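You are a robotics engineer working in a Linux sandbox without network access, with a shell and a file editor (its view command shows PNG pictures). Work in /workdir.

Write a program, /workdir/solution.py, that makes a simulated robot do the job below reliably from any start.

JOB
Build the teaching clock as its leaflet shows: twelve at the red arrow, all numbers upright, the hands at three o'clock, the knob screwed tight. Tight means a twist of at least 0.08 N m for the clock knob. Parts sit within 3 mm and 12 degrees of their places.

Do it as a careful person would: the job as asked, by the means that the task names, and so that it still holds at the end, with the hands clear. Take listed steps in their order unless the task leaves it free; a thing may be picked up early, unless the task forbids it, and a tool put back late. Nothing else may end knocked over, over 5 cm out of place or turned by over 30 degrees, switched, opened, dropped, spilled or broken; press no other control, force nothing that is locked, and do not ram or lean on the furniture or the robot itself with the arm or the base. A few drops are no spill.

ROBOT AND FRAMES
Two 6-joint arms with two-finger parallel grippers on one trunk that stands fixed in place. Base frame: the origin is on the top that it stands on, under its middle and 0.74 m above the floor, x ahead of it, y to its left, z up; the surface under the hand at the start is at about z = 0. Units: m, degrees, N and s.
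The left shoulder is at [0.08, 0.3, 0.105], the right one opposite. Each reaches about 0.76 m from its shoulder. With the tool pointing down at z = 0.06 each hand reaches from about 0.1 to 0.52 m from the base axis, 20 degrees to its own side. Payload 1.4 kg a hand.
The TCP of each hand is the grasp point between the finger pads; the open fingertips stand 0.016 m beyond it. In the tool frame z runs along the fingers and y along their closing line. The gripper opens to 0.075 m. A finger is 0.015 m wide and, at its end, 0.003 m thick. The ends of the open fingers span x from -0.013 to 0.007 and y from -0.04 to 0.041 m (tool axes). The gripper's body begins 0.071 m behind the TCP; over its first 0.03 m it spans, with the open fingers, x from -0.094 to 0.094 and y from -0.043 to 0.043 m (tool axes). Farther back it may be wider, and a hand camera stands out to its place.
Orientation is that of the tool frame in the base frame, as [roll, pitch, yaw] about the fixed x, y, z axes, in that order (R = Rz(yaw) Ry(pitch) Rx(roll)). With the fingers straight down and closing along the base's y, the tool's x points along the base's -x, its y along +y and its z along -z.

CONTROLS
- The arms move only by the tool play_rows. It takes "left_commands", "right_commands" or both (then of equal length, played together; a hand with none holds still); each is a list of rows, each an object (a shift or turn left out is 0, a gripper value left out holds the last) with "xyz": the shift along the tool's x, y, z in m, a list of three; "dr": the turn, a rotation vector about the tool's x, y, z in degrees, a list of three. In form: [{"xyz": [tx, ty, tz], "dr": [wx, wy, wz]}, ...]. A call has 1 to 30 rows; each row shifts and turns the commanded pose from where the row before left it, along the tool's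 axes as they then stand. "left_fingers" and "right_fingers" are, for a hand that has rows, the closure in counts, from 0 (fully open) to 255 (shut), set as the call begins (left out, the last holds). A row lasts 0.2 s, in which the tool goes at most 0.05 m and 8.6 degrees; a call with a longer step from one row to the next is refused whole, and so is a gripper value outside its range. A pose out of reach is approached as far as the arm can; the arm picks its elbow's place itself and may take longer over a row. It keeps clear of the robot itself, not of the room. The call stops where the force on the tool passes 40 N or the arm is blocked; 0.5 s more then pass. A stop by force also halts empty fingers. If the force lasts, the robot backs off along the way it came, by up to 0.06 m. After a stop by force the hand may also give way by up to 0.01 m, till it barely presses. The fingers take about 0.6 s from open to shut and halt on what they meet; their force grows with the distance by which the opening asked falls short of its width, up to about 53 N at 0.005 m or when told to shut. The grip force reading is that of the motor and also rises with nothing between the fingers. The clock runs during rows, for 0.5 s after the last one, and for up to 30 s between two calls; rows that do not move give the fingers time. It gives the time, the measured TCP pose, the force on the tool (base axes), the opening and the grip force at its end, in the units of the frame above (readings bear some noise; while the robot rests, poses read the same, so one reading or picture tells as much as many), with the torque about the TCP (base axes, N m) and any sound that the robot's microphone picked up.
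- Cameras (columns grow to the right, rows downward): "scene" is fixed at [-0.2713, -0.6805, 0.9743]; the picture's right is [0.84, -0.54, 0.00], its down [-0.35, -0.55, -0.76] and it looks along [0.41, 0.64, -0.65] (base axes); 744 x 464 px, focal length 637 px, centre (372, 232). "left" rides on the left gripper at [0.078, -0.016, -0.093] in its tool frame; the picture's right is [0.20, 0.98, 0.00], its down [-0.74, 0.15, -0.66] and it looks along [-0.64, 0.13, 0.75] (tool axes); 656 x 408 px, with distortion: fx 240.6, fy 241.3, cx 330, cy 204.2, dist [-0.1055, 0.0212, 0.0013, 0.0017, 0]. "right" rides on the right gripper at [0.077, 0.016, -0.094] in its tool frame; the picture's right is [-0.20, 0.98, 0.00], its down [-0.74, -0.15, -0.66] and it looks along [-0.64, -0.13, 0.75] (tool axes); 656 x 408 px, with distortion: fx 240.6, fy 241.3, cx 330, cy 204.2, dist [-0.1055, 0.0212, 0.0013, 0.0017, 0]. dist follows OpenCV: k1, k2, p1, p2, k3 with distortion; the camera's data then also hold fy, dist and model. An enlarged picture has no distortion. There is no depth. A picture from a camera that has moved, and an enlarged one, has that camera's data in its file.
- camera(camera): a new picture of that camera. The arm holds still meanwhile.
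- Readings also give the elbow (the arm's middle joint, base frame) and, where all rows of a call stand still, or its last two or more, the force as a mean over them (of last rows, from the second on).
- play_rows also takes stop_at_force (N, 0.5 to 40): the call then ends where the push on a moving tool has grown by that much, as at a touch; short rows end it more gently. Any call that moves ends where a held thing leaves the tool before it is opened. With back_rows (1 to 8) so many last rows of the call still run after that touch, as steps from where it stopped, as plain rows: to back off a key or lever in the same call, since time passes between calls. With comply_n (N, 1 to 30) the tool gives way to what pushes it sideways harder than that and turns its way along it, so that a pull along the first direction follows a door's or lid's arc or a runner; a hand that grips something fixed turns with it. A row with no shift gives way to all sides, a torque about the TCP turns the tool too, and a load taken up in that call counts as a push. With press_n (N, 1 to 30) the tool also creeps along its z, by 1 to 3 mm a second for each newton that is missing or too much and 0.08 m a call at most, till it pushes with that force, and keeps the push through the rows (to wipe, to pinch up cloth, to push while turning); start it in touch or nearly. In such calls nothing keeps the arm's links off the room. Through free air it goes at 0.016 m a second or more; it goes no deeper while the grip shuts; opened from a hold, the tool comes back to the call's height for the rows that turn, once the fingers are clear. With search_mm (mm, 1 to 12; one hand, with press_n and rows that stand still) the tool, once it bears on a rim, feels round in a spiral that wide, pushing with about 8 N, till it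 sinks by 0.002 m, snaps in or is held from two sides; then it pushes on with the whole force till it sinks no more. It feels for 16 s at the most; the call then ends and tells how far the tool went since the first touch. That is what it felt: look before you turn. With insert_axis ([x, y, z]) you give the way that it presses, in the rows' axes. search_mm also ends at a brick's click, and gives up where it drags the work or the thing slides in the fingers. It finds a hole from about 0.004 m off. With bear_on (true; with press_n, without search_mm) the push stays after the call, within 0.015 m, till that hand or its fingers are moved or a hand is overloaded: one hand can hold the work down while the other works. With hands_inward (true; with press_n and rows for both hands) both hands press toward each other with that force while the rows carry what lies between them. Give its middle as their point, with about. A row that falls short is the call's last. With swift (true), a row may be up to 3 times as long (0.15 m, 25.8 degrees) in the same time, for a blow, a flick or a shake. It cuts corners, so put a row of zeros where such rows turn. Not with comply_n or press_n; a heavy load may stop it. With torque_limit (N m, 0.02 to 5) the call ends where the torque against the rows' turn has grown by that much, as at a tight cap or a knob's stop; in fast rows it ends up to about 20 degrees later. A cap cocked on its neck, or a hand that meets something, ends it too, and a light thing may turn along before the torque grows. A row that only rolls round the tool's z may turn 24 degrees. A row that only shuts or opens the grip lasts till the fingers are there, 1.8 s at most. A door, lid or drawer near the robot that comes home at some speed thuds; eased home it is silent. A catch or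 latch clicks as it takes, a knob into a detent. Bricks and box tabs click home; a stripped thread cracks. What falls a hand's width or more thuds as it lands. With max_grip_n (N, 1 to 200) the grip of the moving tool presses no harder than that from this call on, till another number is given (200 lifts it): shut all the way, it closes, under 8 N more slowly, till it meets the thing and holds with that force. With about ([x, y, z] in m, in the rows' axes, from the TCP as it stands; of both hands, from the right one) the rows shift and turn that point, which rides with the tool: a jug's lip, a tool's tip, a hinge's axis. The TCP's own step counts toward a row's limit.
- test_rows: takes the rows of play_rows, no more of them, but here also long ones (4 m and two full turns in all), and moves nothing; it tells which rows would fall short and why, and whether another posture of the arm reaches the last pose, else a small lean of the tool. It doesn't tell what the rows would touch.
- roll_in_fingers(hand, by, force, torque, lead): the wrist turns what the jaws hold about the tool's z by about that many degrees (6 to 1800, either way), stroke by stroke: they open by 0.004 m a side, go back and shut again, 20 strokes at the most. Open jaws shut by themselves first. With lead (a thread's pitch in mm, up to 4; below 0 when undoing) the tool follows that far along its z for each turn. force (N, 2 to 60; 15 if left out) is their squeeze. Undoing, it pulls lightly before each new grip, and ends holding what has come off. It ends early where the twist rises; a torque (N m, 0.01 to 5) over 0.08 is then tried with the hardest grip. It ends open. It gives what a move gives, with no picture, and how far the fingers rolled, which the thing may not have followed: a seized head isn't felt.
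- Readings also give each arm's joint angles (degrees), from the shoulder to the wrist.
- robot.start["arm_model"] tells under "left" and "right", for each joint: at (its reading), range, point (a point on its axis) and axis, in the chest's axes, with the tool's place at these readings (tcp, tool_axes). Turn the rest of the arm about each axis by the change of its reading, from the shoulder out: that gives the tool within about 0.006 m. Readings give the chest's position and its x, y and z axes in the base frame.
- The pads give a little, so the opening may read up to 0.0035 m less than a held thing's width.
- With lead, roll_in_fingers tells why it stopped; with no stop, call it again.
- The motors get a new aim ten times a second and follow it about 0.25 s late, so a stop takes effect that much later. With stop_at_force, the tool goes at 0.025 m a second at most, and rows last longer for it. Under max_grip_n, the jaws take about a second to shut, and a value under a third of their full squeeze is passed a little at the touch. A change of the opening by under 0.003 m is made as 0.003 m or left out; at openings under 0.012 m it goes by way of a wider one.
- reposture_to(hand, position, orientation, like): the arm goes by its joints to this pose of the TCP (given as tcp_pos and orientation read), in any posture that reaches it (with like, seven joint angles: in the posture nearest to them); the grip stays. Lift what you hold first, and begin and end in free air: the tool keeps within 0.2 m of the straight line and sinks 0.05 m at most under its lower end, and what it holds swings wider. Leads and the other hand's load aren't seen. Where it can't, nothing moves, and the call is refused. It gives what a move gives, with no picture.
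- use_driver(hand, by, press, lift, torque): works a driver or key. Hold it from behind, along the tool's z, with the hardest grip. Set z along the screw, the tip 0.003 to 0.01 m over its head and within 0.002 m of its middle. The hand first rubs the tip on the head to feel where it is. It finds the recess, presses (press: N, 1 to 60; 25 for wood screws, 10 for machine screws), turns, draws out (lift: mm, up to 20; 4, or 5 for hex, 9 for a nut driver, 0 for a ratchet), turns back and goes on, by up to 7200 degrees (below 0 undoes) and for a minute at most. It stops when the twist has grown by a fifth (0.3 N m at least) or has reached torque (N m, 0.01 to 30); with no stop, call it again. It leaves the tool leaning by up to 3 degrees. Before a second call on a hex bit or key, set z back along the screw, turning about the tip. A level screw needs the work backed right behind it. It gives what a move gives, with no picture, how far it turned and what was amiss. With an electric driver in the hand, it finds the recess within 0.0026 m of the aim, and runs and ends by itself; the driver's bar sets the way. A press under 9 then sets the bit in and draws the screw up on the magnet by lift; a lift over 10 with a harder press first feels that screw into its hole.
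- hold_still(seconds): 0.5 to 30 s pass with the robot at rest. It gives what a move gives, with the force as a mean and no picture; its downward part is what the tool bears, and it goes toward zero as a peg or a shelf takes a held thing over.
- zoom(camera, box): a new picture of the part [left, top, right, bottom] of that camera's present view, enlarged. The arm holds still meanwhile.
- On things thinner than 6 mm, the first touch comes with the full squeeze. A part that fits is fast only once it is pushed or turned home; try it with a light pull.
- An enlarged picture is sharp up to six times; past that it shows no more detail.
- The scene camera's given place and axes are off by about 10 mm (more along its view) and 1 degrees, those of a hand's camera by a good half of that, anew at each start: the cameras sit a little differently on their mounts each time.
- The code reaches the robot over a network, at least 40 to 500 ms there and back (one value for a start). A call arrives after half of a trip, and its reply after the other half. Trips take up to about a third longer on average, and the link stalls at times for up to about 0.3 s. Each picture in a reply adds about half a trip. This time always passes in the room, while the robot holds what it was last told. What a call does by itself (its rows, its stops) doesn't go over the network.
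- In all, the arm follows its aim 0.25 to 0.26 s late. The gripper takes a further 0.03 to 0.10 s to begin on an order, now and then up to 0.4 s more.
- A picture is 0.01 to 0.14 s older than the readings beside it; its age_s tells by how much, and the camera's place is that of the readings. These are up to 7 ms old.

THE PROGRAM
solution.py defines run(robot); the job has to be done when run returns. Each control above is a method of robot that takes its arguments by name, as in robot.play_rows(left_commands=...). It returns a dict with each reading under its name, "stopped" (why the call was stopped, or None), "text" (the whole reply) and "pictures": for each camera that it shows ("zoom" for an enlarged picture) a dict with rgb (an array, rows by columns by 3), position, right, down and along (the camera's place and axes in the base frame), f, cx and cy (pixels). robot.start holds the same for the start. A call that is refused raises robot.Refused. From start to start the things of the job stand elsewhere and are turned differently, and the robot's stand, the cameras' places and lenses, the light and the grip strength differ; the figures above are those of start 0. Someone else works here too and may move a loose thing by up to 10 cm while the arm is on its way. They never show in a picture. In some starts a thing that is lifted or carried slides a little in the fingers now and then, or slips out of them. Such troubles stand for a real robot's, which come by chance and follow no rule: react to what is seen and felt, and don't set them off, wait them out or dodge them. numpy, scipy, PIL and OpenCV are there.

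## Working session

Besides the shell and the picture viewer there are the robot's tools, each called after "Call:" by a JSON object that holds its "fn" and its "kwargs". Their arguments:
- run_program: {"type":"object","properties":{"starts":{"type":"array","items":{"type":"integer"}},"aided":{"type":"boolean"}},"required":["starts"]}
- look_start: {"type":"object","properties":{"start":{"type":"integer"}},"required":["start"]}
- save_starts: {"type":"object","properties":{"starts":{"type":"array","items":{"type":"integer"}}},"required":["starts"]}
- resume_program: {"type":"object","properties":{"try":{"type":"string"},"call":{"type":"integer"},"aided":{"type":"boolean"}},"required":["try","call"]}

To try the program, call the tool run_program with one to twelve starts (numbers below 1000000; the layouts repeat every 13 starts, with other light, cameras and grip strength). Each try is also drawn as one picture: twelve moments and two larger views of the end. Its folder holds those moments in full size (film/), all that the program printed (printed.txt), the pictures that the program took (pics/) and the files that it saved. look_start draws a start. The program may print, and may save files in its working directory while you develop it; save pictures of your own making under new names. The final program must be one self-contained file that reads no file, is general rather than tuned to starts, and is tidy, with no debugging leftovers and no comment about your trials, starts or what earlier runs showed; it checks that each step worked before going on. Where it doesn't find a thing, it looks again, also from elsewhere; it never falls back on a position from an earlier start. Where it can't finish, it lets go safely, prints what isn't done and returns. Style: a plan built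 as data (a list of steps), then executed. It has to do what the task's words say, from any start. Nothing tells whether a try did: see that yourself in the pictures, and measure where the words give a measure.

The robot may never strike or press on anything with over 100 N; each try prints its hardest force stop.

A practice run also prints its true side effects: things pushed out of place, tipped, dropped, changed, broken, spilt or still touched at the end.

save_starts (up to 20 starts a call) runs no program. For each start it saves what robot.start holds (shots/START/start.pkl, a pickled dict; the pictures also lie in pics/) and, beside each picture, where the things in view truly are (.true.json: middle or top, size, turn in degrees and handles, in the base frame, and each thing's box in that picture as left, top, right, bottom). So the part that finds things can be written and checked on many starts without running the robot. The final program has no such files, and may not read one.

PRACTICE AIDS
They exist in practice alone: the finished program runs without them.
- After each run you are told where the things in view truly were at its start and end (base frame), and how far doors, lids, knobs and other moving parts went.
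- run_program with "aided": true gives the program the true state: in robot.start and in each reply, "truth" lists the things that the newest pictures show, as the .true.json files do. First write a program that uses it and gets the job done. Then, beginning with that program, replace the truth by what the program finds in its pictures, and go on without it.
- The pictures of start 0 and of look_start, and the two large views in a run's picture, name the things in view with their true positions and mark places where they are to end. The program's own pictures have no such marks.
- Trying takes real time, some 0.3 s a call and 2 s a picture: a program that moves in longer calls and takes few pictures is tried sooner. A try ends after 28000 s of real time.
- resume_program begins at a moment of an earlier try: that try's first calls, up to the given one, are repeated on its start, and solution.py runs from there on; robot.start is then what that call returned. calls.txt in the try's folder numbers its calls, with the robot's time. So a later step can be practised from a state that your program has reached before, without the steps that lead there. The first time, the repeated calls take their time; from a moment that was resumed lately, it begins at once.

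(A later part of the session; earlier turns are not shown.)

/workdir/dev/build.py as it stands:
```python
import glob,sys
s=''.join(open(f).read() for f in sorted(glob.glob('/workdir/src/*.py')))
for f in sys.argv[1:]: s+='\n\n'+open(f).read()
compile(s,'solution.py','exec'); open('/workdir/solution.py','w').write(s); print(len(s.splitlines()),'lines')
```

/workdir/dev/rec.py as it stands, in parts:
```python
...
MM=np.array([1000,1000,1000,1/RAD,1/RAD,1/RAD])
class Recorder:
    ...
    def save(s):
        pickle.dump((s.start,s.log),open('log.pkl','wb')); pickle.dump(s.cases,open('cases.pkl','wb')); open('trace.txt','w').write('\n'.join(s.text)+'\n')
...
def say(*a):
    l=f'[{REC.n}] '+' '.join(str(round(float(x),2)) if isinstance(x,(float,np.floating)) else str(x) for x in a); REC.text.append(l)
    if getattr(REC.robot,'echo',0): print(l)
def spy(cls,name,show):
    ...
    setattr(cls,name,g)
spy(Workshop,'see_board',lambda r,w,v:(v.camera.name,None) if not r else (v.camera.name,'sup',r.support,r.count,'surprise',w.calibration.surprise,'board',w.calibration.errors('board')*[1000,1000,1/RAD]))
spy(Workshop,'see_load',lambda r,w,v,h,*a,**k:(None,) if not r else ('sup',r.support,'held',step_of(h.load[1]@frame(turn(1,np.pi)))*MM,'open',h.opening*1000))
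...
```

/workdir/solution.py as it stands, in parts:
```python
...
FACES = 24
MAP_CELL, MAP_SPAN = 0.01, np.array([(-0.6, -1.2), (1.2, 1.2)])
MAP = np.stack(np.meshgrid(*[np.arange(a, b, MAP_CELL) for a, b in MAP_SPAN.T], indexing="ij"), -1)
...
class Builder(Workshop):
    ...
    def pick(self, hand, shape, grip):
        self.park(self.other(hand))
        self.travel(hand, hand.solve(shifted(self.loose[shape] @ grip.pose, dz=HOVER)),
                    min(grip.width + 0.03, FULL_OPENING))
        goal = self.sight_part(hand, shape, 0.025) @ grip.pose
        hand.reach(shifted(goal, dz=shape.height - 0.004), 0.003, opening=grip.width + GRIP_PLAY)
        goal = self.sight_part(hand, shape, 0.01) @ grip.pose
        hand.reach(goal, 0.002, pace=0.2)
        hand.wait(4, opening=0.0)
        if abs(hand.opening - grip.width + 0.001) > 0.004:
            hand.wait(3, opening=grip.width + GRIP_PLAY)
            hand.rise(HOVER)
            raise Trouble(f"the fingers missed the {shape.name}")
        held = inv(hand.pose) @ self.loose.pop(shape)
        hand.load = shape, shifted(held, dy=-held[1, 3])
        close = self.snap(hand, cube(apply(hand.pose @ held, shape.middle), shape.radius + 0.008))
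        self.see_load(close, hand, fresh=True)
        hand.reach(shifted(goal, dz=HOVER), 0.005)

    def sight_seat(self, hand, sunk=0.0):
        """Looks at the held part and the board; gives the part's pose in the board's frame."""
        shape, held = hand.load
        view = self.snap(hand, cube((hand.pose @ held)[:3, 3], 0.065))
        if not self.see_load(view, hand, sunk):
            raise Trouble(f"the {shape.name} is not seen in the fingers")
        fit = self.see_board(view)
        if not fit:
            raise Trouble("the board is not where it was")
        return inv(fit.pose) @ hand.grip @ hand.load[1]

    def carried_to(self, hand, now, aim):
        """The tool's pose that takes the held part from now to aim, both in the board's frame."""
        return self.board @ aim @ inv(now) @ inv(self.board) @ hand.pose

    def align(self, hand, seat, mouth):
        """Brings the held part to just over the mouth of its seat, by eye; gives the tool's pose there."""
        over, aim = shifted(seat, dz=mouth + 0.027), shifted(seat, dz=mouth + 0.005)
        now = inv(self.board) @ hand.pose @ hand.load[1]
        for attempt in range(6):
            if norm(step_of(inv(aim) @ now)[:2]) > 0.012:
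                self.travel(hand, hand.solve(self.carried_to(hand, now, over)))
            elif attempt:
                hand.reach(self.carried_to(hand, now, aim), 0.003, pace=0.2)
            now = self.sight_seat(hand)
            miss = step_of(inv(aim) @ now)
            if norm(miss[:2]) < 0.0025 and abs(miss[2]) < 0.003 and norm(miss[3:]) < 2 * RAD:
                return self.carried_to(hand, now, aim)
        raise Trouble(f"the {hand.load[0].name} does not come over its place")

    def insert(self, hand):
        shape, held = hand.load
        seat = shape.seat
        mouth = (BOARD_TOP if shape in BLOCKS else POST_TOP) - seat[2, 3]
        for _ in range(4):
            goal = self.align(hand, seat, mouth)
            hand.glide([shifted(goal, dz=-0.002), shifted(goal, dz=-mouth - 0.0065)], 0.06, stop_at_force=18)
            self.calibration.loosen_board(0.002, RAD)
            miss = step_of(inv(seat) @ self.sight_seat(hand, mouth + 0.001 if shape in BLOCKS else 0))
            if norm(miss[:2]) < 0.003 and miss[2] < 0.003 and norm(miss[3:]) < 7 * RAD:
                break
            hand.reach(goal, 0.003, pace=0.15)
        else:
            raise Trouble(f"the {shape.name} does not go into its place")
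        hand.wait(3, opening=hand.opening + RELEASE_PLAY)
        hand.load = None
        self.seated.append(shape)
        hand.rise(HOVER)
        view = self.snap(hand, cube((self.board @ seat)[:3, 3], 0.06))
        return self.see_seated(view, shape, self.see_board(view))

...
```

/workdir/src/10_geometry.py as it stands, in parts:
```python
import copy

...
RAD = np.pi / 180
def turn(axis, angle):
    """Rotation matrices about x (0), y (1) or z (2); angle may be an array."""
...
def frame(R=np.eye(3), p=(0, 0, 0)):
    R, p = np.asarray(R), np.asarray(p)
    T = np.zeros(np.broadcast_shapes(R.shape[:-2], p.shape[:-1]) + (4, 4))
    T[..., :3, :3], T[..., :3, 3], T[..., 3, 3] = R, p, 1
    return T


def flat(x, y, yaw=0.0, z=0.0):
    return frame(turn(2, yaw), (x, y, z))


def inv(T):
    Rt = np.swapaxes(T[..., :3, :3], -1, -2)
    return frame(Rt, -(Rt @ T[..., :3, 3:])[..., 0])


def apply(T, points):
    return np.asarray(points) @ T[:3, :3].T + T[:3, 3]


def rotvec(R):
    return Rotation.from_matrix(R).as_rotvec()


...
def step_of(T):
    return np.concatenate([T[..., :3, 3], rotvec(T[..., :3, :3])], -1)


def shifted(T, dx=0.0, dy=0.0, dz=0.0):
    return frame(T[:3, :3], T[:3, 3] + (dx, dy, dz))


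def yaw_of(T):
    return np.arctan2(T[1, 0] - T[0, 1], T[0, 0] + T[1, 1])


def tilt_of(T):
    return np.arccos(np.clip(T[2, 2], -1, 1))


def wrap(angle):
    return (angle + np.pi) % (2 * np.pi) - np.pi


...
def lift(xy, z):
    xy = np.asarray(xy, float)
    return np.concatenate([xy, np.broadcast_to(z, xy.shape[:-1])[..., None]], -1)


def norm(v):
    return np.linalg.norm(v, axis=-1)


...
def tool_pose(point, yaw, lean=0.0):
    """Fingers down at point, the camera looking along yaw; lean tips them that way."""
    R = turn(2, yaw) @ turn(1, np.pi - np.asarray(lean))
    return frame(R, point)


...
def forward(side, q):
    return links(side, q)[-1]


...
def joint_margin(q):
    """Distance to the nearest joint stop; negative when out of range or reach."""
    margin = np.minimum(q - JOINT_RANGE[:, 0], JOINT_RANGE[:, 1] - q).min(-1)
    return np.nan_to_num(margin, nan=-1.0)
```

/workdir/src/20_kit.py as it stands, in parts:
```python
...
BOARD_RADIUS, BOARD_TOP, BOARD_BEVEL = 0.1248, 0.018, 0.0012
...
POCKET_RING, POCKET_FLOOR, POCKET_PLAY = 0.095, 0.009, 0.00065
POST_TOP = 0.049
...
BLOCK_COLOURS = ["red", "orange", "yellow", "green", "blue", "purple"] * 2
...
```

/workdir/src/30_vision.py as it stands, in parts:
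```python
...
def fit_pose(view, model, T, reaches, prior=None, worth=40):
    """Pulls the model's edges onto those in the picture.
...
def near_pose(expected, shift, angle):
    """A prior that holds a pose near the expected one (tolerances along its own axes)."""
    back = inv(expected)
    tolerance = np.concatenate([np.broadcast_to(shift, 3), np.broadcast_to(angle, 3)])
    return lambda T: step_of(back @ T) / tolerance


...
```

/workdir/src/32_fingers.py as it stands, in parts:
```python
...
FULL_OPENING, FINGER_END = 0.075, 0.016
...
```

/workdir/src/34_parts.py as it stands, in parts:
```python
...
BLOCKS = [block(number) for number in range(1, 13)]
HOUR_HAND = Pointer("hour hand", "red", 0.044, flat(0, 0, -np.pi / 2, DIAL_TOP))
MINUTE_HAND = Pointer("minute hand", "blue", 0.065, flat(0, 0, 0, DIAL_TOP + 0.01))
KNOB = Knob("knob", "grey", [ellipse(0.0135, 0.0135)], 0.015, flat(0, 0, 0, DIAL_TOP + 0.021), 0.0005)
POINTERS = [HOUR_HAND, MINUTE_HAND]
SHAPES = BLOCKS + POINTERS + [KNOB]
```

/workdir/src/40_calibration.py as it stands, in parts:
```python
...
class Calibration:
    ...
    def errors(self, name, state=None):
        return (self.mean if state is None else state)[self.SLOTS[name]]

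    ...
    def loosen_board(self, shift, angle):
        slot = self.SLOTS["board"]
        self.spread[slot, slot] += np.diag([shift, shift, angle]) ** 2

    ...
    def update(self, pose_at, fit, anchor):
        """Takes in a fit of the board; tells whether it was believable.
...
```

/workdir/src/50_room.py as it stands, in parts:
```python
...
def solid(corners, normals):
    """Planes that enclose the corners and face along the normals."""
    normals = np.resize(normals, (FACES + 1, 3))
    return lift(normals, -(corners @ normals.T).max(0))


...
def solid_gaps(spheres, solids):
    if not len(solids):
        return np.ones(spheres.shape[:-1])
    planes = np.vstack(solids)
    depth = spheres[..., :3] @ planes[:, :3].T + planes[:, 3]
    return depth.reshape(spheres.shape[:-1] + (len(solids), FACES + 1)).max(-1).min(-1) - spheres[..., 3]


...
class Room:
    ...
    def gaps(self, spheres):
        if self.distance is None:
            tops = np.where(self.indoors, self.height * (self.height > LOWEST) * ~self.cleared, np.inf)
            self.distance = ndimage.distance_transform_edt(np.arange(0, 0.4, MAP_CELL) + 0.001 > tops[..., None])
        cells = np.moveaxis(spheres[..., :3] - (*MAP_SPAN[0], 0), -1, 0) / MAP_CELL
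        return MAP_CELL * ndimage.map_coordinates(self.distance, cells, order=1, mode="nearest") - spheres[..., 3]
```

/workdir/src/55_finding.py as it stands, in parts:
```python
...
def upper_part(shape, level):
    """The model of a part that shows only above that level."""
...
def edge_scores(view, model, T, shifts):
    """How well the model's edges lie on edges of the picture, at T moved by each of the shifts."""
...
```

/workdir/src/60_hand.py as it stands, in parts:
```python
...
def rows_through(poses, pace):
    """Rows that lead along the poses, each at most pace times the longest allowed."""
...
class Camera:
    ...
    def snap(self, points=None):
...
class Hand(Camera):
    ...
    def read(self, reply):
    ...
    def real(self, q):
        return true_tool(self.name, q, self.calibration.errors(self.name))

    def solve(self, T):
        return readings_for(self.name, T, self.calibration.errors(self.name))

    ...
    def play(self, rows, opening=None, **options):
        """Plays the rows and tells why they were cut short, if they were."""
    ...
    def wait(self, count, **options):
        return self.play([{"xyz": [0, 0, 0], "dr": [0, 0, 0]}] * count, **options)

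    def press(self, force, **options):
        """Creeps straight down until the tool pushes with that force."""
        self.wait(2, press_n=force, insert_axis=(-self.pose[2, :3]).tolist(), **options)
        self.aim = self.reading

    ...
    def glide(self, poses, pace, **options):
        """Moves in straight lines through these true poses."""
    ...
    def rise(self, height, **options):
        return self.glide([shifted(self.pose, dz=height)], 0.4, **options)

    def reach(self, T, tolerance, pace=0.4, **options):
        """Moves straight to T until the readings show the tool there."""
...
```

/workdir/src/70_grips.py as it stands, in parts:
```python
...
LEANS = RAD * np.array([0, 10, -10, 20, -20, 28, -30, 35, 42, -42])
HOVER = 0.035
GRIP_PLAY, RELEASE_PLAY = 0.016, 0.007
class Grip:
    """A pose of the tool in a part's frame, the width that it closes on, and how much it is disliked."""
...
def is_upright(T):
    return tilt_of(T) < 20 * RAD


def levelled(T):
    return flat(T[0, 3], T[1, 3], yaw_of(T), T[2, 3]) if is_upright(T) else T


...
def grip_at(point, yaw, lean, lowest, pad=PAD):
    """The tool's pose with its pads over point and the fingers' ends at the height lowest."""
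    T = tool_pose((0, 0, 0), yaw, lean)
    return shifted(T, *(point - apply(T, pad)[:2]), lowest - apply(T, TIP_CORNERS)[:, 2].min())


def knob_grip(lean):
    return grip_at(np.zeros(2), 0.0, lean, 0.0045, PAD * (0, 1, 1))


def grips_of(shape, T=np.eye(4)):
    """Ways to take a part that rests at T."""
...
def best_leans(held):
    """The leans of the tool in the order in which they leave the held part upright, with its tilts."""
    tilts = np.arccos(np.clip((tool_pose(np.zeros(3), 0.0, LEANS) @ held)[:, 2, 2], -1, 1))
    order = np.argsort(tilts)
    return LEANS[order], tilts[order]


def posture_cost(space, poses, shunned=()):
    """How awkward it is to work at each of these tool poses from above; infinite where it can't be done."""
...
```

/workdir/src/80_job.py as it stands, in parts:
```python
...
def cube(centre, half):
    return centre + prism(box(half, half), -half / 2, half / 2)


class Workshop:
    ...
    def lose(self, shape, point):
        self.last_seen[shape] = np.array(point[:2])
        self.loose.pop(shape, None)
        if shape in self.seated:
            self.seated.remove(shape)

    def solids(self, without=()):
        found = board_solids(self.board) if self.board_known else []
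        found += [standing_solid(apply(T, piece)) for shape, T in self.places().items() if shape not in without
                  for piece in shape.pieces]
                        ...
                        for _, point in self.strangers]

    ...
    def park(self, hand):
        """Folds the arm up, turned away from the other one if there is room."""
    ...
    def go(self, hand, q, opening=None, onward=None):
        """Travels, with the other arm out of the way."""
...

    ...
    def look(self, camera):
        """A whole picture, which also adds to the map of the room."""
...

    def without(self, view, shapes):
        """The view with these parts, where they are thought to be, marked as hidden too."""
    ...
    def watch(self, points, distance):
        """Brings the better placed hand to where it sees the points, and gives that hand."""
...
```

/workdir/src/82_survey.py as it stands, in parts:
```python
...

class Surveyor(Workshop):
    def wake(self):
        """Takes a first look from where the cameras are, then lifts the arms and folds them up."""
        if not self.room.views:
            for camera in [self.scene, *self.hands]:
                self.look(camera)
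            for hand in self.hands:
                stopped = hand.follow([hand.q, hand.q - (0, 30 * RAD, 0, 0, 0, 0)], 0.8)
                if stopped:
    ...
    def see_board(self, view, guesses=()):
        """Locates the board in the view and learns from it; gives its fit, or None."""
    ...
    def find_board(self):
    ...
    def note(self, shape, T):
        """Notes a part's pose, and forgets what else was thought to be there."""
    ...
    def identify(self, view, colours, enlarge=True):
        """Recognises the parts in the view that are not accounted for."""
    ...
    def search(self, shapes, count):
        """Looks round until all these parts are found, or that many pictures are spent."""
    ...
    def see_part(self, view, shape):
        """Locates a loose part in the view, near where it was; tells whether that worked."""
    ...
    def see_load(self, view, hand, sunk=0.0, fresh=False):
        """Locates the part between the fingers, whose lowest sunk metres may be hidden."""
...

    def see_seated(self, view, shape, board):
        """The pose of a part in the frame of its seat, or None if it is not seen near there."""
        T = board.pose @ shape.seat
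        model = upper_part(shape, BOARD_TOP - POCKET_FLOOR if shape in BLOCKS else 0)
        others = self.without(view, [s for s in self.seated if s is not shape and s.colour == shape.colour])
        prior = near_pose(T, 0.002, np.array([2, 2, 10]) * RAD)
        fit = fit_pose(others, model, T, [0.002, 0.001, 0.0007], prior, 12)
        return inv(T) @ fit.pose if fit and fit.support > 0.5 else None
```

```bash
cd /workdir; python - <<'E'
p='/workdir/src/82_survey.py'; s=open(p).read()
a=s.index('    def see_seated(')
s=s[:a]+'''    def see_seated(self, view, shape, board):
        """The pose of a part in the frame of its seat, or None if it is not seen near there."""
        seat = board.pose @ shape.seat
        model = upper_part(shape, BOARD_TOP - POCKET_FLOOR if shape in BLOCKS else 0)
        above = SHAPES[SHAPES.index(shape) + 1:] if shape in POINTERS else []
        others = self.without(view, [s for s in self.seated if s is not shape and (s.colour == shape.colour or s in above)])
        starts, tolerance = [seat], ((0.002, 0.002, 0.002), (2, 2, 10))
        if shape is KNOB:
            starts, tolerance = [shifted(shape.seat, dz=dz) for dz in np.arange(0, 0.011, 0.001)], ((0.001, 0.001, 0.004), 0.5)
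            starts = [board.pose @ T for T in starts]
        elif shape in POINTERS:
            starts = [seat @ frame(turn(2, spin) @ turn(0, droop)) for spin in np.arange(-40, 41, 2) * RAD
                      for droop in (0, -4 * RAD, -8 * RAD)]
            tolerance = (0.001, (3, 1, 5))
        elif shape.is_round:
            starts = [seat @ flat(0, 0, spin) for spin in np.arange(-36, 37, 6) * RAD]
        start = max(starts, key=lambda T: edge_scores(others, model, T, np.zeros((1, 3)))[0])
        prior = near_pose(start, tolerance[0], np.multiply(tolerance[1], RAD))
        fit = fit_pose(others, model, start, [0.002, 0.001, 0.0007], prior, 12)
        return inv(seat) @ fit.pose if fit and fit.support > 0.5 else None

    def sight_board(self, hand, points):
        """A picture of the points by that hand, with the board's fit in it."""
        view = self.snap(hand, points)
        board = self.see_board(view)
        if not board:
            self.find_board()
            raise Trouble("the board was not seen where it had been")
        return view, board

    def sight_seated(self, shapes, hand=None):
        """How these parts sit, by that hand from where it is and, if need be, from elsewhere."""
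        found = {}
        for distance in (None, 0.17, 0.22, 0.14):
            left = [shape for shape in shapes if not is_home(shape, found.get(shape))]
            if left and (distance or hand):
                points = np.vstack([cube((self.board @ shape.seat)[:3, 3], shape.radius + 0.035) for shape in left])
                view, board = self.sight_board(self.watch(points, distance) if distance else hand, points)
                found.update({shape: self.see_seated(view, shape, board) for shape in left})
        return found
'''
s=s.replace('''class Surveyor(Workshop):''','''def is_home(shape, offset):
    """Whether a part at that offset from its seat is in its pocket, or on the post."""
    if offset is None:
        return False
    miss = step_of(offset)
    if shape in BLOCKS:
        return norm(miss[:2]) < 0.0025 and miss[2] < 0.0025 and norm(miss[3:]) < 8 * RAD
    return norm(miss[:2]) < 0.004 and miss[2] < (0.007 if shape is KNOB else 0.003)


class Surveyor(Workshop):''')
open(p,'w').write(s)
E
cat > src/85_skills.py <<'E'


# ---------------------------------------------------------------------------
# Handling the parts
# ---------------------------------------------------------------------------

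HARDEST_GRIP = 200


class Handler(Surveyor):
    def grip_costs(self, hand, shape, T, grips, play):
        """How awkward each grip is on the part at T, with the fingers that much wider than the part."""
        poses = T @ np.array([grip.pose for grip in grips])
        widths = np.round([grip.width for grip in grips], 3)
        cost = np.array([grip.cost for grip in grips])
        for width in set(widths):
            space = self.space(hand, width + play, [shape], carrying=False)
            cost[widths == width] += posture_cost(space, poses[widths == width], self.shunned)
        return cost

    def seat_costs(self, hand, shape, grips):
        cost = self.grip_costs(hand, shape, self.board @ shape.seat, grips, RELEASE_PLAY)
        return np.resize(cost.reshape(-1, len(LEANS)).min(0), len(cost)) if shape is KNOB else cost

    def fetch(self, shape):
        """Takes the part in a grip with which it can be seated, and gives the hand."""
        shifted_already = inspected = False
        for _ in range(7):
            self.search([shape], 7)
            if shape not in self.loose:
                raise Trouble(f"the {shape.name} is not found")
            T = levelled(self.loose[shape])
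            grips = grips_of(shape, T)
            choices = [(hand, grip) for hand in self.hands for grip in grips]
            take = seat = np.full(max(len(choices), 1), np.inf)
            if grips:
                take = np.concatenate([self.grip_costs(hand, shape, T, grips, GRIP_PLAY) for hand in self.hands])
            if grips and is_upright(T):
                seat = np.concatenate([self.seat_costs(hand, shape, grips) for hand in self.hands])
            if (take + seat).min() < take.min() + seat.min() + (20 if shifted_already else 2.2):
                hand, grip = choices[(take + seat).argmin()]
                if self.pick(hand, shape, grip):
                    return hand
            elif np.isfinite(take.min()):
                tilts = np.array([best_leans(inv(grip.pose))[1][0] for _, grip in choices])
                hand, grip = choices[(take + 12 * tilts).argmin()]
                if self.pick(hand, shape, grip):
                    self.put_down(hand)
                    shifted_already = True
            elif not inspected:
                inspected = True
                self.inspect(shape)
            else:
                self.drag(shape)
        raise Trouble(f"the {shape.name} can't be taken")

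    def inspect(self, shape):
        """Looks at a part and at what is round it from near by."""
        points = cube(apply(self.loose[shape], shape.middle), shape.radius + 0.04)
        hand = self.watch(points, 0.2)
        self.look(hand)
        self.see_part(self.snap(hand, points), shape)

    def sight_part(self, hand, shape, margin):
        """Looks at a loose part from over it; tells whether it lies about as was thought."""
        before = self.loose[shape]
        view = self.snap(hand, cube(apply(before, shape.middle), shape.radius + margin))
        if not self.see_part(view, shape):
            return False
        if margin > 0.02:
            self.identify(view, [colour for colour in BLOCK_COLOURS[:6] if colour != shape.colour], enlarge=False)
        if shape is KNOB:
            self.loose[shape] = flat(*self.loose[shape][:2, 3], yaw_of(before), self.loose[shape][2, 3])
        change = step_of(inv(before) @ self.loose[shape])
        return norm(change[:2]) < 0.025 and norm(change[3:]) < 20 * RAD

    def pick(self, hand, shape, grip):
        """Takes the part up; tells whether it was there to be taken in that way."""
        def goal():
            return levelled(self.loose[shape]) @ grip.pose

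        top = apply(self.loose[shape], shape.corners)[:, 2].max()
        hover = shifted(goal(), dz=max(HOVER, top + 0.02 - goal()[2, 3] + FINGER_END))
        self.go(hand, hand.solve(hover), min(grip.width + 0.03, FULL_OPENING), hand.solve(goal()))
        if not self.sight_part(hand, shape, 0.035):
            return False
        if not np.isfinite(self.grip_costs(hand, shape, levelled(self.loose[shape]), [grip], GRIP_PLAY)[0]):
            return False
        self.shunned.append((hand.name, hand.solve(goal())))
        hand.reach(shifted(goal(), dz=top + 0.008 - goal()[2, 3] + FINGER_END), 0.003, opening=grip.width + GRIP_PLAY)
        if not self.sight_part(hand, shape, 0.01):
            hand.rise(0.015)
            return False
        hand.reach(goal(), 0.002, pace=0.2)
        hand.wait(4, opening=0.0, max_grip_n=HARDEST_GRIP)
        if abs(hand.opening - grip.width + 0.001) > 0.004:
            raise Trouble(f"the fingers missed the {shape.name}")
        self.shunned.pop()
        lifted = shifted(goal(), dz=HOVER)
        held = inv(hand.pose) @ self.loose.pop(shape)
        hand.load = shape, shifted(held, dy=-apply(held, shape.middle * (shape in BLOCKS))[1])
        self.see_load(self.snap(hand, cube(apply(hand.pose @ held, shape.middle), shape.radius + 0.008)), hand, fresh=True)
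        hand.reach(lifted, 0.005)
        return True

    def free_spots(self, shape):
        """Places on the table, well within its edges, where there is room for the part and the fingers."""
        inland = ndimage.distance_transform_edt(ndimage.binary_closing(self.room.table, iterations=3)) > 0.05 / MAP_CELL
        points = MAP[::3, ::3][(inland & (norm(MAP - self.board[:2, 3]) < 0.38))[::3, ::3]]
        spheres = lift(lift(points, 0.0), shape.radius)
        sides = [solid[1:][np.arange(FACES + 1) % FACES] for solid in self.solids()]
        return points[np.minimum(solid_gaps(spheres, sides), self.room.gaps(spheres)) > 0.025]

    def retake_costs(self, shape, poses):
        """How awkward it would be to take the part from these poses in one of the best grips for seating it."""
        grips = grips_of(shape)
        cost = np.full(len(poses), 30.0)
        for hand in self.hands:
            seat = self.seat_costs(hand, shape, grips)
            for k in np.argsort(seat)[:3]:
                space = self.space(hand, grips[k].width + GRIP_PLAY, carrying=False)
                cost = np.minimum(cost, seat[k] + posture_cost(space, poses @ grips[k].pose))
        return cost

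    def put_down(self, hand):
        """Sets the held part on the table, as upright as can be, where it is easy to take again."""
        shape, held = hand.load
        self.see_load(self.snap(hand, cube(apply(hand.pose @ held, shape.middle), shape.radius + 0.02)), hand)
        held = hand.load[1]
        spots = self.free_spots(shape)
        places = np.array([flat(*spot, yaw) for spot in spots for yaw in np.arange(12) * 30 * RAD]).reshape(-1, 4, 4)
        for lean in best_leans(held)[0]:
            rest = tool_pose(np.zeros(3), 0.0, lean) @ held
            rest = shifted(rest, *-apply(rest, shape.middle)[:2], -apply(rest, shape.corners)[:, 2].min())
            space = self.space(hand, hand.opening + GRIP_PLAY, carrying=False)
            cost = posture_cost(space, places @ rest @ inv(held), self.shunned) + 2 * norm(places[:, :2, 3] - hand.pose[:2, 3])
            best = np.argsort(cost)[:min(np.isfinite(cost).sum(), 400)]
            if len(best):
                break
        else:
            raise Trouble(f"there is no place to put the {shape.name} down")
        cost = cost[best] + (self.retake_costs(shape, places[best] @ levelled(rest)) if is_upright(rest) else 0)
        place = places[best[cost.argmin()]] @ rest
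        goal = shifted(place @ inv(held), dz=0.001)
        self.go(hand, hand.solve(shifted(goal, dz=HOVER)), onward=hand.solve(goal))
        hand.glide([goal], 0.15, stop_at_force=18)
        self.let_go(hand)
        if is_upright(place):
            self.note(shape, flat(*place[:2, 3], yaw_of(place)))
        else:
            self.lose(shape, place[:3, 3])

    def let_go(self, hand):
        hand.wait(3, opening=hand.opening + RELEASE_PLAY)
        hand.load = None
        hand.rise(HOVER)

    def drag(self, shape):
        raise Trouble(f"the {shape.name} is out of reach")

    def recover(self):
        """Leaves both hands empty and up off the table."""
        for hand in self.hands:
            if hand.load:
                hand.wait(2)
                if hand.opening < 0.006:
                    self.lose(hand.load[0], hand.pose[:3, 3])
                    hand.load = None
            if hand.pose[2, 3] < FINGER_END + POST_TOP:
                if hand.load:
                    hand.rise(HOVER)
                else:
                    self.let_go(hand)
            if hand.load:
                self.put_down(hand)


# ---------------------------------------------------------------------------
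# Building the clock
# ---------------------------------------------------------------------------

THREAD_PITCH, THREAD_LENGTH = 0.001, 0.003
KNOB_OPENING, LONGEST_STROKE = 0.036, 160 * RAD


class Builder(Handler):
    def sight_seat(self, hand, sunk=0.0):
        """Looks at the held part and the board; gives the part's pose in the board's frame."""
        for _ in range(2):
            shape, held = hand.load
            view = self.snap(hand, cube((hand.pose @ held)[:3, 3], 0.065))
            if not self.see_load(view, hand, sunk) and (hand.opening < 0.006 or not sunk):
                raise Trouble(f"the {shape.name} is not seen in the fingers")
            fit = self.see_board(view) or self.see_board(self.look(hand))
            if fit:
                return inv(fit.pose) @ hand.grip @ hand.load[1]
        return None

    def carried_to(self, hand, now, aim):
        """The tool's pose that takes the held part from now to aim, both in the board's frame."""
        return self.board @ aim @ inv(now) @ inv(self.board) @ hand.pose

    def turned_seat(self, hand):
        """The held part's seat in the board's frame, the knob's turned to suit the arm."""
        shape, held = hand.load
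        seats = np.array([shape.seat])
        if shape is KNOB:
            seats = np.array([shape.seat @ flat(0, 0, yaw, THREAD_LENGTH) for yaw in np.arange(24) * 15 * RAD])
        poses = self.board @ seats @ inv(held)
        cost = posture_cost(self.space(hand, hand.opening + 0.002, carrying=False), flat(0, 0, 0, 0.002) @ poses)
        if np.isinf(cost.min()):
            raise Trouble(f"the {shape.name} can't be seated as it is held")
        return seats[(cost + abs(np.nan_to_num(hand.solve(poses)[:, 5]))).argmin()]

    def align(self, hand, mouth):
        """Brings the held part to just over the mouth of its seat, by eye; gives the seat and the tool's pose."""
        now = None
        for _ in range(8):
            seat = self.turned_seat(hand)
            aim = shifted(seat, dz=mouth + 0.005 - seat[2, 3])
            miss = step_of(inv(aim) @ (inv(self.board) @ hand.pose @ hand.load[1] if now is None else now))
            if norm(miss[:2]) > 0.012 or norm(miss[3:]) > 35 * RAD:
                over = self.board @ shifted(seat, dz=max(mouth + 0.015, POST_TOP + 0.009) - seat[2, 3])
                self.go(hand, hand.solve(over @ inv(hand.load[1])), onward=hand.solve(self.board @ aim @ inv(hand.load[1])))
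            elif now is not None:
                if norm(miss[:2]) < 0.0025 and abs(miss[2]) < 0.003 and norm(miss[3:]) < 2 * RAD:
                    return seat, self.carried_to(hand, now, aim)
                hand.reach(self.carried_to(hand, now, aim), 0.003, pace=0.2)
            now = self.sight_seat(hand)
            if now is None:
                self.find_board()
        raise Trouble(f"the {hand.load[0].name} does not come over its place")

    def insert(self, hand):
        """Lowers the held part into its seat, feeling round for the way in if it meets a rim."""
        shape = hand.load[0]
        mouth = BOARD_TOP if shape in BLOCKS else POST_TOP

        def has_sunk():
            self.calibration.loosen_board(0.002, RAD)
            now = self.sight_seat(hand, mouth - seat[2, 3] + 0.001 if shape in BLOCKS else 1e-4)
            if now is None:
                raise Trouble("the board is not seen")
            miss = step_of(inv(seat) @ now)
            if shape in BLOCKS:
                return norm(miss[:2]) < 0.003 and miss[2] < 0.003 and norm(miss[3:]) < 7 * RAD
            return norm(miss[:2]) < 0.006 and miss[2] < 0.003

        for attempt in range(3):
            seat, goal = self.align(hand, mouth)
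            hand.glide([shifted(goal, dz=-0.002), shifted(goal, dz=seat[2, 3] - mouth - 0.0065)], 0.06, stop_at_force=18)
            for _ in range(2 if attempt or shape not in BLOCKS else 0):
                if has_sunk():
                    return
                hand.press(8, search_mm=5)
            if has_sunk():
                return
            hand.reach(goal, 0.003, pace=0.15)
        raise Trouble(f"the {shape.name} does not go into its place")

    def seat(self, shape):
        if shape in self.seated:
            return
        hand = self.fetch(shape)
        self.insert(hand)
        self.let_go(hand)
        self.seated.append(shape)
        self.check([shape], hand)

    def check(self, shapes=None, hand=None):
        """Makes sure that the parts sit in their places; those that don't count as loose again."""
        found = self.sight_seated(list(self.seated) if shapes is None else shapes, hand)
        astray = [shape for shape, offset in found.items() if not is_home(shape, offset)]
        for shape in astray:
            self.lose(shape, (self.board @ shape.seat)[:3, 3])
        if astray:
            raise Trouble("out of place: " + ", ".join(shape.name for shape in astray))

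    def orbit(self, hand, start, angle, pace, drop=0.0, **options):
        """Turns the tool, from start in the board's frame, about the post; tells why it stopped, if it did."""
        shares = np.linspace(0, 1, int(abs(angle) / (3 * RAD)) + 2)
        q = hand.solve(np.array([self.board @ flat(0, 0, share * angle, -share * drop) @ start for share in shares]))
        if not (joint_margin(q) > 0).all():
            raise Trouble(f"the {hand.name} arm has no room to turn")
        return hand.play(rows_through(np.concatenate([[hand.aim], forward(hand.name, q)]), pace), **options)

    def plan_strokes(self):
        """The hand, its grip on the knob, and the first and last yaw of the longest clockwise stroke."""
        yaws = -np.arange(144) * 5 * RAD
        options = []
        for hand in self.hands:
            space = self.space(hand, KNOB_OPENING, [KNOB])
            for lean in LEANS:
                poses = np.array([self.board @ KNOB.seat @ flat(0, 0, yaw) @ knob_grip(lean) for yaw in yaws[:72]])
                q, cost = hand.solve(poses), np.tile(posture_cost(space, poses, self.shunned), 2)
                smooth = np.tile(abs(q - np.roll(q, 1, 0)).max(1) < 0.4, 2) & (cost < 3.5)
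                for first in np.flatnonzero(cost[:72] < 3.5):
                    count = np.argmin(np.append(smooth[first + 1:][:round(LONGEST_STROKE / (5 * RAD))], False))
                    merit = count - 4 * cost[first:first + count + 1].mean() - abs(lean) / (2 * RAD) - hand.parked
                    options += [(merit, hand, knob_grip(lean), yaws[first], yaws[first + count])] * int(count >= 6)
        if not options:
            raise Trouble("no hand can turn the knob")
        return max(options, key=lambda option: option[0])[1:]

    def knob_height(self, hand):
        """How far the knob stands above its seat."""
        self.calibration.loosen_board(0.001, RAD)
        view, board = self.sight_board(hand, cube(apply(self.board, (0, 0, 0.04)), 0.06))
        offset = self.see_seated(view, KNOB, board)
        if not is_home(KNOB, offset):
            self.check([KNOB])
            raise Trouble("the knob is not seen between the fingers")
        return offset[2, 3]

    def tighten(self):
        """Screws the knob down, stroke by stroke, until it is at its seat and resists three times running."""
        def pose(yaw, height):
            return KNOB.seat @ flat(0, 0, yaw, height) @ grip

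        hand, grip, first, last = self.plan_strokes()
        over = self.board @ pose(first, 0.025)
        self.go(hand, hand.solve(over), KNOB_OPENING + 0.01, hand.solve(self.board @ pose(first, 0.0)))
        yaw, total, stalls, firm = first, 0.0, 0, False
        while total < 20 * np.pi and stalls < 6:
            height = self.knob_height(hand)
            if (stalls >= 3 and height < 0.0015) or (total > 12 * np.pi and height < 0.001):
                hand.rise(HOVER)
                return
            hand.reach(self.board @ pose(yaw, height), 0.002, pace=0.2, opening=KNOB_OPENING)
            hand.wait(6, opening=0.0, max_grip_n=20 if firm else 15)
            stroke = max(last - yaw, -45 * RAD) if firm else last - yaw
            stopped = self.orbit(hand, pose(yaw, height), stroke, 0.25 if firm else 0.7,
                                 -stroke / (2 * np.pi) * THREAD_PITCH, torque_limit=0.15 if firm else 0.1)
            now = yaw + stroke + wrap(yaw_of(inv(self.board) @ hand.pose @ inv(grip)) - yaw - stroke)
            total += abs(yaw - now)
            firm = bool(stopped)
            stalls = stalls + 1 if stopped and yaw - now < 15 * RAD else 0
            hand.wait(3, opening=KNOB_OPENING)
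            yaw = now
            if yaw - last < min(40 * RAD, first - last - 5 * RAD):
                self.orbit(hand, pose(yaw, height), first - yaw, 1.0)
                yaw = first
        raise Trouble("the knob does not come down tight")

    def turn_pointer(self, shape, angle):
        """Takes the blade loosely between the fingers and turns it about the post by that angle."""
        point = np.array([0, 0.7 * shape.length])
        lowest = 0.003 if shape is HOUR_HAND else 0.001
        grips = [Grip(grip_at(point, yaw, lean, lowest), 0.015, (lean / (22 * RAD)) ** 2)
                 for yaw in (np.pi / 2, -np.pi / 2) for lean in LEANS]
        now = shape.seat @ flat(0, 0, -angle)
        cost = [sum(self.grip_costs(hand, shape, self.board @ T, grips, play) for T in (now, shape.seat) for play in (0, 0.014))
                for hand in self.hands]
        side, k = np.unravel_index(np.argmin(cost), np.shape(cost))
        if np.isinf(cost[side][k]):
            raise Trouble(f"no hand can turn the {shape.name}")
        hand, start = self.hands[side], now @ grips[k].pose
        self.go(hand, hand.solve(shifted(self.board @ start, dz=HOVER)), 0.029, hand.solve(self.board @ start))
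        self.sight_board(hand, cube(apply(self.board, (0, 0, 0.04)), 0.07))
        hand.reach(self.board @ start, 0.002, pace=0.2)
        hand.wait(3, opening=0.015)
        self.orbit(hand, start, angle, 0.1)
        hand.wait(3, opening=0.029)
        hand.rise(HOVER)
        self.calibration.loosen_board(0.002, 3 * RAD)

    def set_pointers(self):
        """Turns the hands to three o'clock where the knob has dragged them along."""
        for _ in range(4):
            found = self.sight_seated(POINTERS)
            if not all(is_home(shape, found[shape]) for shape in POINTERS):
                raise Trouble("the clock's hands are not seen on the post")
            shape = max(POINTERS, key=lambda pointer: abs(yaw_of(found[pointer])))
            if abs(yaw_of(found[shape])) < 6 * RAD:
                return
            self.turn_pointer(shape, -yaw_of(found[shape]))
            self.tighten()
        raise Trouble("the clock's hands do not stay at three o'clock")

    def withdraw(self):
        for hand in self.hands:
            self.park(hand)
E
cat > src/90_plan.py <<'E'


# ---------------------------------------------------------------------------
# The plan
# ---------------------------------------------------------------------------

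class Step(NamedTuple):
    title: str
    action: Callable
    arguments: tuple = ()
    needs: tuple = ()  # titles of steps that must have worked
    tries: int = 3


def seating(shape, needs):
    return Step(f"put the {shape.name} in its place", Builder.seat, (shape,), needs, tries=5)


def make_plan(builder):
    wake = Step("lift the arms", Builder.wake)
    board = Step("find the board", Builder.find_board, needs=(wake.title,))
    ready = (board.title,)
    cameras = [Step(f"set the {hand.name} camera by the board", Builder.calibrate, (hand,), ready) for hand in builder.hands]
    parts = Step("look for the parts", Builder.search, (SHAPES, 6), ready)
    blocks = [seating(shape, ready) for shape in BLOCKS]
    check = Step("check the blocks", Builder.check, needs=ready)
    hour = seating(HOUR_HAND, ready)
    minute = seating(MINUTE_HAND, (hour.title,))
    knob = seating(KNOB, (minute.title,))
    tight = Step("screw the knob tight", Builder.tighten, needs=(knob.title,))
    time = Step("set the hands to three o'clock", Builder.set_pointers, needs=(tight.title,))
    clear = Step("take the hands clear", Builder.withdraw)
    return [wake, board, *cameras, parts, *blocks, check, *blocks, hour, minute, knob, tight, time, clear]


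def attempt(builder, step):
    """Tries a step as often as it allows; gives what went wrong last, or None."""
    builder.shunned.clear()
    for _ in range(step.tries):
        try:
            builder.recover()
            step.action(builder, *step.arguments)
            return None
        except (Trouble, builder.robot.Refused, np.linalg.LinAlgError) as error:
            trouble = str(error)
    return trouble


def run(robot):
    builder = Builder(robot)
    troubles = {}
    for step in make_plan(builder):
        blocked = [title for title in step.needs if troubles[title]]
        troubles[step.title] = f"could not {blocked[0]}" if blocked else attempt(builder, step)
    for title, trouble in troubles.items():
        if trouble:
            print(f"Not done: {title} ({trouble})")
E
sed -i 's/^import copy$/import copy\nfrom typing import Callable, NamedTuple/' src/10_geometry.py
python - <<'E'
p='/workdir/dev/rec.py'; s=open(p).read()
a=s.index("spy(Workshop,'see_board'")
s=s[:a]+'''def terr(s,T):
    t=REC.truth.get(s)
    if not t: return 'no truth'
    return 'err',(apply(T,s.middle)-t['centre'])*1000,'yaw',round(wrap(yaw_of(T)-t['yaw']*RAD)/RAD),'tilt',round(tilt_of(T)/RAD),t.get('tilt')
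spy(Surveyor,'see_board',lambda r,w,v,*a:(v.camera.name,None) if not r else (v.camera.name,'sup',r.support,r.count,'surprise',w.calibration.surprise,'board',w.calibration.errors('board')*[1000,1000,1/RAD]))
spy(Surveyor,'see_load',lambda r,w,v,h,*a,**k:(None,) if not r else ('sup',r.support,'held',step_of(h.load[1]@frame(turn(1,np.pi)))*MM,'open',h.opening*1000))
spy(Surveyor,'see_part',lambda r,w,v,s,*a:None if r else (s.name,'LOST'))
spy(Surveyor,'note',lambda r,w,s,T:(s.name,*terr(s,T)))
spy(Surveyor,'identify',lambda r,w,v,*a,**k:(v.camera.name,'missing',[s.name for s in SHAPES if s not in w.loose and s not in w.seated],'strangers',[(c,np.round(p[:2]*100).tolist()) for c,p in w.strangers]) if k.get('enlarge',True) else None)
spy(Surveyor,'learn_fingers',lambda r,w,h:(h.name,r,step_of(h.mount@h.grip)*MM))
spy(Surveyor,'see_seated',lambda r,w,v,s,b:(s.name,None if r is None else step_of(r)*MM))
spy(Workshop,'look',lambda r,w,c:(c.name,))
spy(Builder,'sight_seat',lambda r,w,h,*a:(None,) if r is None else (step_of(inv(h.load[0].seat)@r)*MM,'F',h.force))
spy(Builder,'plan_strokes',lambda r,w:(r[0].name,180-tilt_of(r[1])/RAD,r[2]/RAD,r[3]/RAD))
spy(Builder,'orbit',lambda r,w,h,s,a,*x,**k:(a/RAD,k,h.reply[h.name+'_wrist_torque']))
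spy(Hand,'glide',lambda r,h,P,*a,**k:(h.name,'miss',(h.pose[:3,3]-P[-1][:3,3])*1000,rotvec(h.pose[:3,:3]@P[-1][:3,:3].T)/RAD,'F',h.force))
spy(Hand,'follow',lambda r,h,c,*a,**k:(h.name,len(c),'q',np.round(h.q/RAD),'miss',(h.pose[:3,3]-h.real(c[-1])[:3,3])*1000))

def keep(kind,v,**k):
    REC.cases.append(dict(kind=kind,n=REC.n,zoom=v.zoom,pose=v.pose,hidden=cv2.imencode('.png',v.hidden)[1],balance=v.camera.balance,camera=v.camera.name,**k))
def before(cls,name,do):
    f=getattr(cls,name)
    def g(*a,**k):
        do(*a,**k); return f(*a,**k)
    setattr(cls,name,g)
spy(Camera,'snap',lambda r,*a:setattr(r,'zoom',REC.zooms-1))
before(Surveyor,'see_load',lambda w,v,h,sunk=0,fresh=False:keep('load',v,fresh=fresh,shape=h.load[0].name,tool=h.grip,held=h.load[1],sunk=sunk))
before(Surveyor,'see_part',lambda w,v,s:keep('part',v,shape=s.name,T=w.loose[s]))
before(Surveyor,'see_board',lambda w,v,*a:keep('board',v,T=w.board,seated=[s.name for s in w.seated]))
before(Surveyor,'see_seated',lambda w,v,s,b:keep('seated',v,shape=s.name,board=b and b.pose,seated=[s.name for s in w.seated]))
before(Room,'take',lambda w,v:keep('look',v))
before(Handler,'pick',lambda w,h,s,g:say('PICK',s.name,h.name,'width',g.width*1000,'cost',g.cost))
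before(Handler,'put_down',lambda w,h:say('PUT DOWN',h.load[0].name))
before(Handler,'drag',lambda w,s:say('DRAG',s.name))
_recognise=recognise
def recognise(view,blob,shapes,level=0.0):
    r=_recognise(view,blob,shapes,level)
    keep('recognise',view,colour=blob.colour,middle=blob.middle,level=level,result=r and (r[0],r[1].name,r[2].pose),truth={getattr(k,'name',k):t for k,t in REC.truth.items()})
    say('recognise',blob.colour,blob.middle[:2]*100,r and (r[1].name,round(float(r[0]),2),round(float(r[2].support),2)))
    return r
_Trouble=Trouble
class Trouble(_Trouble):
    def __init__(s,t): super().__init__(t); say('TROUBLE',t); REC.troubles.append(f'{REC.n}:{t[:60]}')
_attempt=attempt
def attempt(b,step):
    global BUILDER; BUILDER=b
    if not(step.action.__name__=='seat' and step.arguments[0] in b.seated): say('STEP',step.title,'clock',b.hands[0].reply['clock'],'cpu',time.process_time())
    if STOP_AT and STOP_AT in step.title: raise StopIteration
    return _attempt(b,step)
STOP_AT=None
_run=run
def run(robot):
    global REC
    REC=Recorder(robot); REC.troubles=[]
    try: _run(REC)
    except StopIteration: finish(BUILDER)
    except Exception:
        say(traceback.format_exc()); print(REC.text[-1][-900:])
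    r=BUILDER.room; pickle.dump(dict(height=r.height,indoors=r.indoors,cleared=r.cleared,table=r.table),open('room.pkl','wb'))
    REC.save(); print(REC.n,'calls',REC.zooms,'pics',round(time.process_time()),'cpu;',REC.troubles)
def finish(b):
    bad=[(s.name,)+terr(s,T) for s,T in b.loose.items() if s in REC.truth and (norm(apply(T,s.middle)-REC.truth[s]['centre'])>0.012 or (s is not KNOB and abs(wrap(yaw_of(T)-REC.truth[s]['yaw']*RAD))>0.2))]
    print('missing',[s.name for s in SHAPES if s not in b.loose],'bad',bad,'strangers',[(c,np.round(p[:2]*100).tolist()) for c,p in b.strangers])
'''
open(p,'w').write(s)
E
echo "STOP_AT='block 1 '" > dev/stop1.py
python dev/build.py dev/rec.py dev/stop1.py; cat dev/dry.py | head -3
```

```text
2719 lines
# kinematic dry run, pictures are grey
import sys,pickle; src=open('/workdir/solution.py').read(); exec(compile(src,'solution.py','exec'))
exec(open('/workdir/dev/layouts.py').read().replace('NAMES','NM'))
```

Call:
{"fn": "run_program", "kwargs": {"starts": [0], "aided": true}}

```text
start 0: the program ran to its end; ended at 164 s after 115 calls; force stops 0; side effects: none; picture: runs/017_start0/film.png
truly, at the start (base frame, m): clock board middle [0.305, 0.127, 0.025], turned -93.0 degrees; number one block middle [0.469, -0.209, 0.013], turned 0.0 degrees; number two block middle [0.133, 0.547, 0.013], turned -51.0 degrees; number three block middle [0.309, -0.056, 0.013], turned 125.0 degrees; number four block middle [0.387, 0.418, 0.013], turned -154.0 degrees; number five block middle [0.155, -0.052, 0.013], turned 23.0 degrees; number six block middle [0.284, -0.121, 0.013], turned -107.0 degrees; number seven block middle [0.14, 0.257, 0.013], turned -173.0 degrees; number eight block middle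 [0.061, 0.101, 0.013], turned -133.0 degrees; number nine block middle [0.347, 0.33, 0.013], turned 145.0 degrees; number ten block middle [0.154, -0.137, 0.013], turned 4.0 degrees; number twelve block middle [0.239, 0.614, 0.013], turned 82.0 degrees; minute hand middle [0.332, -0.255, 0.005], turned -132.0 degrees; clock knob middle [0.303, 0.56, 0.008], turned 8.0 degrees; long wall middle [0.257, -0.36, 0.041], turned -90.0 degrees; long divider middle [0.215, -0.36, 0.041], turned -90.0 degrees
truly, at the end (base frame, m): clock board middle [0.227, 0.123, 0.025], turned -83.0 degrees; number one block middle [0.469, -0.209, 0.013], turned 0.0 degrees; number two block middle [0.133, 0.547, 0.013], turned -51.0 degrees; number three block middle [0.309, -0.056, 0.013], turned 125.0 degrees; number four block middle [0.387, 0.418, 0.013], turned -154.0 degrees; number five block middle [0.155, -0.052, 0.013], turned 23.0 degrees; number six block middle [0.284, -0.121, 0.013], turned -107.0 degrees; number seven block middle [0.14, 0.257, 0.013], turned -173.0 degrees; number eight block middle [0.061, 0.101, 0.013], turned -133.0 degrees; number nine block middle [0.347, 0.33, 0.013], turned 145.0 degrees; number ten block middle [0.154, -0.137, 0.013], turned 4.0 degrees; number eleven block middle [0.206, 0.52, 0.013], turned 84.0 degrees; number twelve block middle [0.239, 0.614, 0.013], turned 82.0 degrees; hour hand middle [0.195, 0.443, 0.005], turned -63.0 degrees; minute hand middle [0.332, -0.255, 0.005], turned -132.0 degrees; clock knob middle [0.303, 0.56, 0.008], turned 8.0 degrees
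block 10', 'knob'] strangers []
[83] follow left 2 q [-29. -17.  85.  84.  54.  93.] miss [-0.4 -0.6 -0.4]
[84] look left
[85] recognise blue [70.1 25.8] None
[86] recognise green [ 16.4 -12.6] None
[87] recognise green [38.5 42.5] ('block 4', 1.93, 1.0)
[87] note block 4 err [-1.2  6.1 -2.6] yaw 0 tilt 1 0
[89] recognise grey [29.9 56.6] ('knob', 1.81, 0.81)
[89] note knob err [-3.4  4.   1.5] yaw -10 tilt 0 0
[90] recognise grey [19.7 47.6] None
[91] recognise grey [22.7 58.2] None
[93] recognise orange [-10.8  19.9] None
[94] recognise purple [ 28.8 -11.7] ('block 6', 1.96, 0.98)
[94] note block 6 err [ 4.5  5.2 -2.1] yaw 1 tilt 0 0
[95] recognise yellow [31.3 -5.2] ('block 3', 1.97, 0.98)
[95] note block 3 err [ 4.1  3.3 -3.5] yaw 1 tilt 0 0
[96] recognise yellow [34.6 33.5] ('block 9', 1.94, 0.97)
[96] note block 9 err [-0.9  4.9 -2.3] yaw 1 tilt 0 0
[96] identify left missing ['block 2', 'block 10'] strangers [('blue', [70.0, 26.0]), ('grey', [19.0, 48.0]), ('grey', [23.0, 58.0])]
[97] follow left 2 q [-30. -12. 105.  75.  90.  -0.] miss [-0.9 -0.3  0.4]
[98] follow right 2 q [67.  9. 67. 81. 74. 97.] miss [-2.  -0.1  0.5]
[99] look right
[101] recognise green [ 15.  -13.4] None
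[102] recognise grey [54.4 -1.2] None
[103] identify right missing ['block 2', 'block 10'] strangers [('blue', [70.0, 26.0]), ('grey', [19.0, 48.0]), ('grey', [23.0, 58.0])]
[104] follow right 2 q [ 45. -13. 105.  75.  90.   0.] miss [-1.9 -2.2  1.7]
[105] follow left 2 q [-10.  -5.  91.  83. 126. -95.] miss [-1.3 -1.8 -0.6]
[106] look left
[109] recognise grey [49.1 28.6] None
[110] recognise orange [12.6 55.2] ('block 2', 1.98, 0.99)
[110] note block 2 err [-4.9  3.6 -0.1] yaw 0 tilt 0 0
[110] identify left missing ['block 10'] strangers [('blue', [70.0, 26.0]), ('grey', [19.0, 48.0]), ('grey', [23.0, 58.0])]
[111] follow left 2 q [ 64.  -2. 109.  76.  46.  72.] miss [ 0.8 -0.2  1.1]
[112] look left
[113] recognise blue [ 27.6 -32.8] None
[114] recognise green [ 15.1 -14.2] None
[115] identify left missing ['block 10'] strangers [('blue', [70.0, 26.0]), ('grey', [19.0, 48.0]), ('grey', [23.0, 58.0])]
[115] STEP put the block 1 in its place clock 161.5 cpu 21.04
missing ['block 10'] bad [('block 11', 'err', array([-2.8,  0.7, -0.2]), 'yaw', -38, 'tilt', 180, 0)] strangers [('blue', [70.0, 26.0]), ('grey', [19.0, 48.0]), ('grey', [23.0, 58.0])]
115 calls 73 pics 21 cpu; ['32:the right arm does not get there: out of reach', '51:the right arm does not get there: out of reach']
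```

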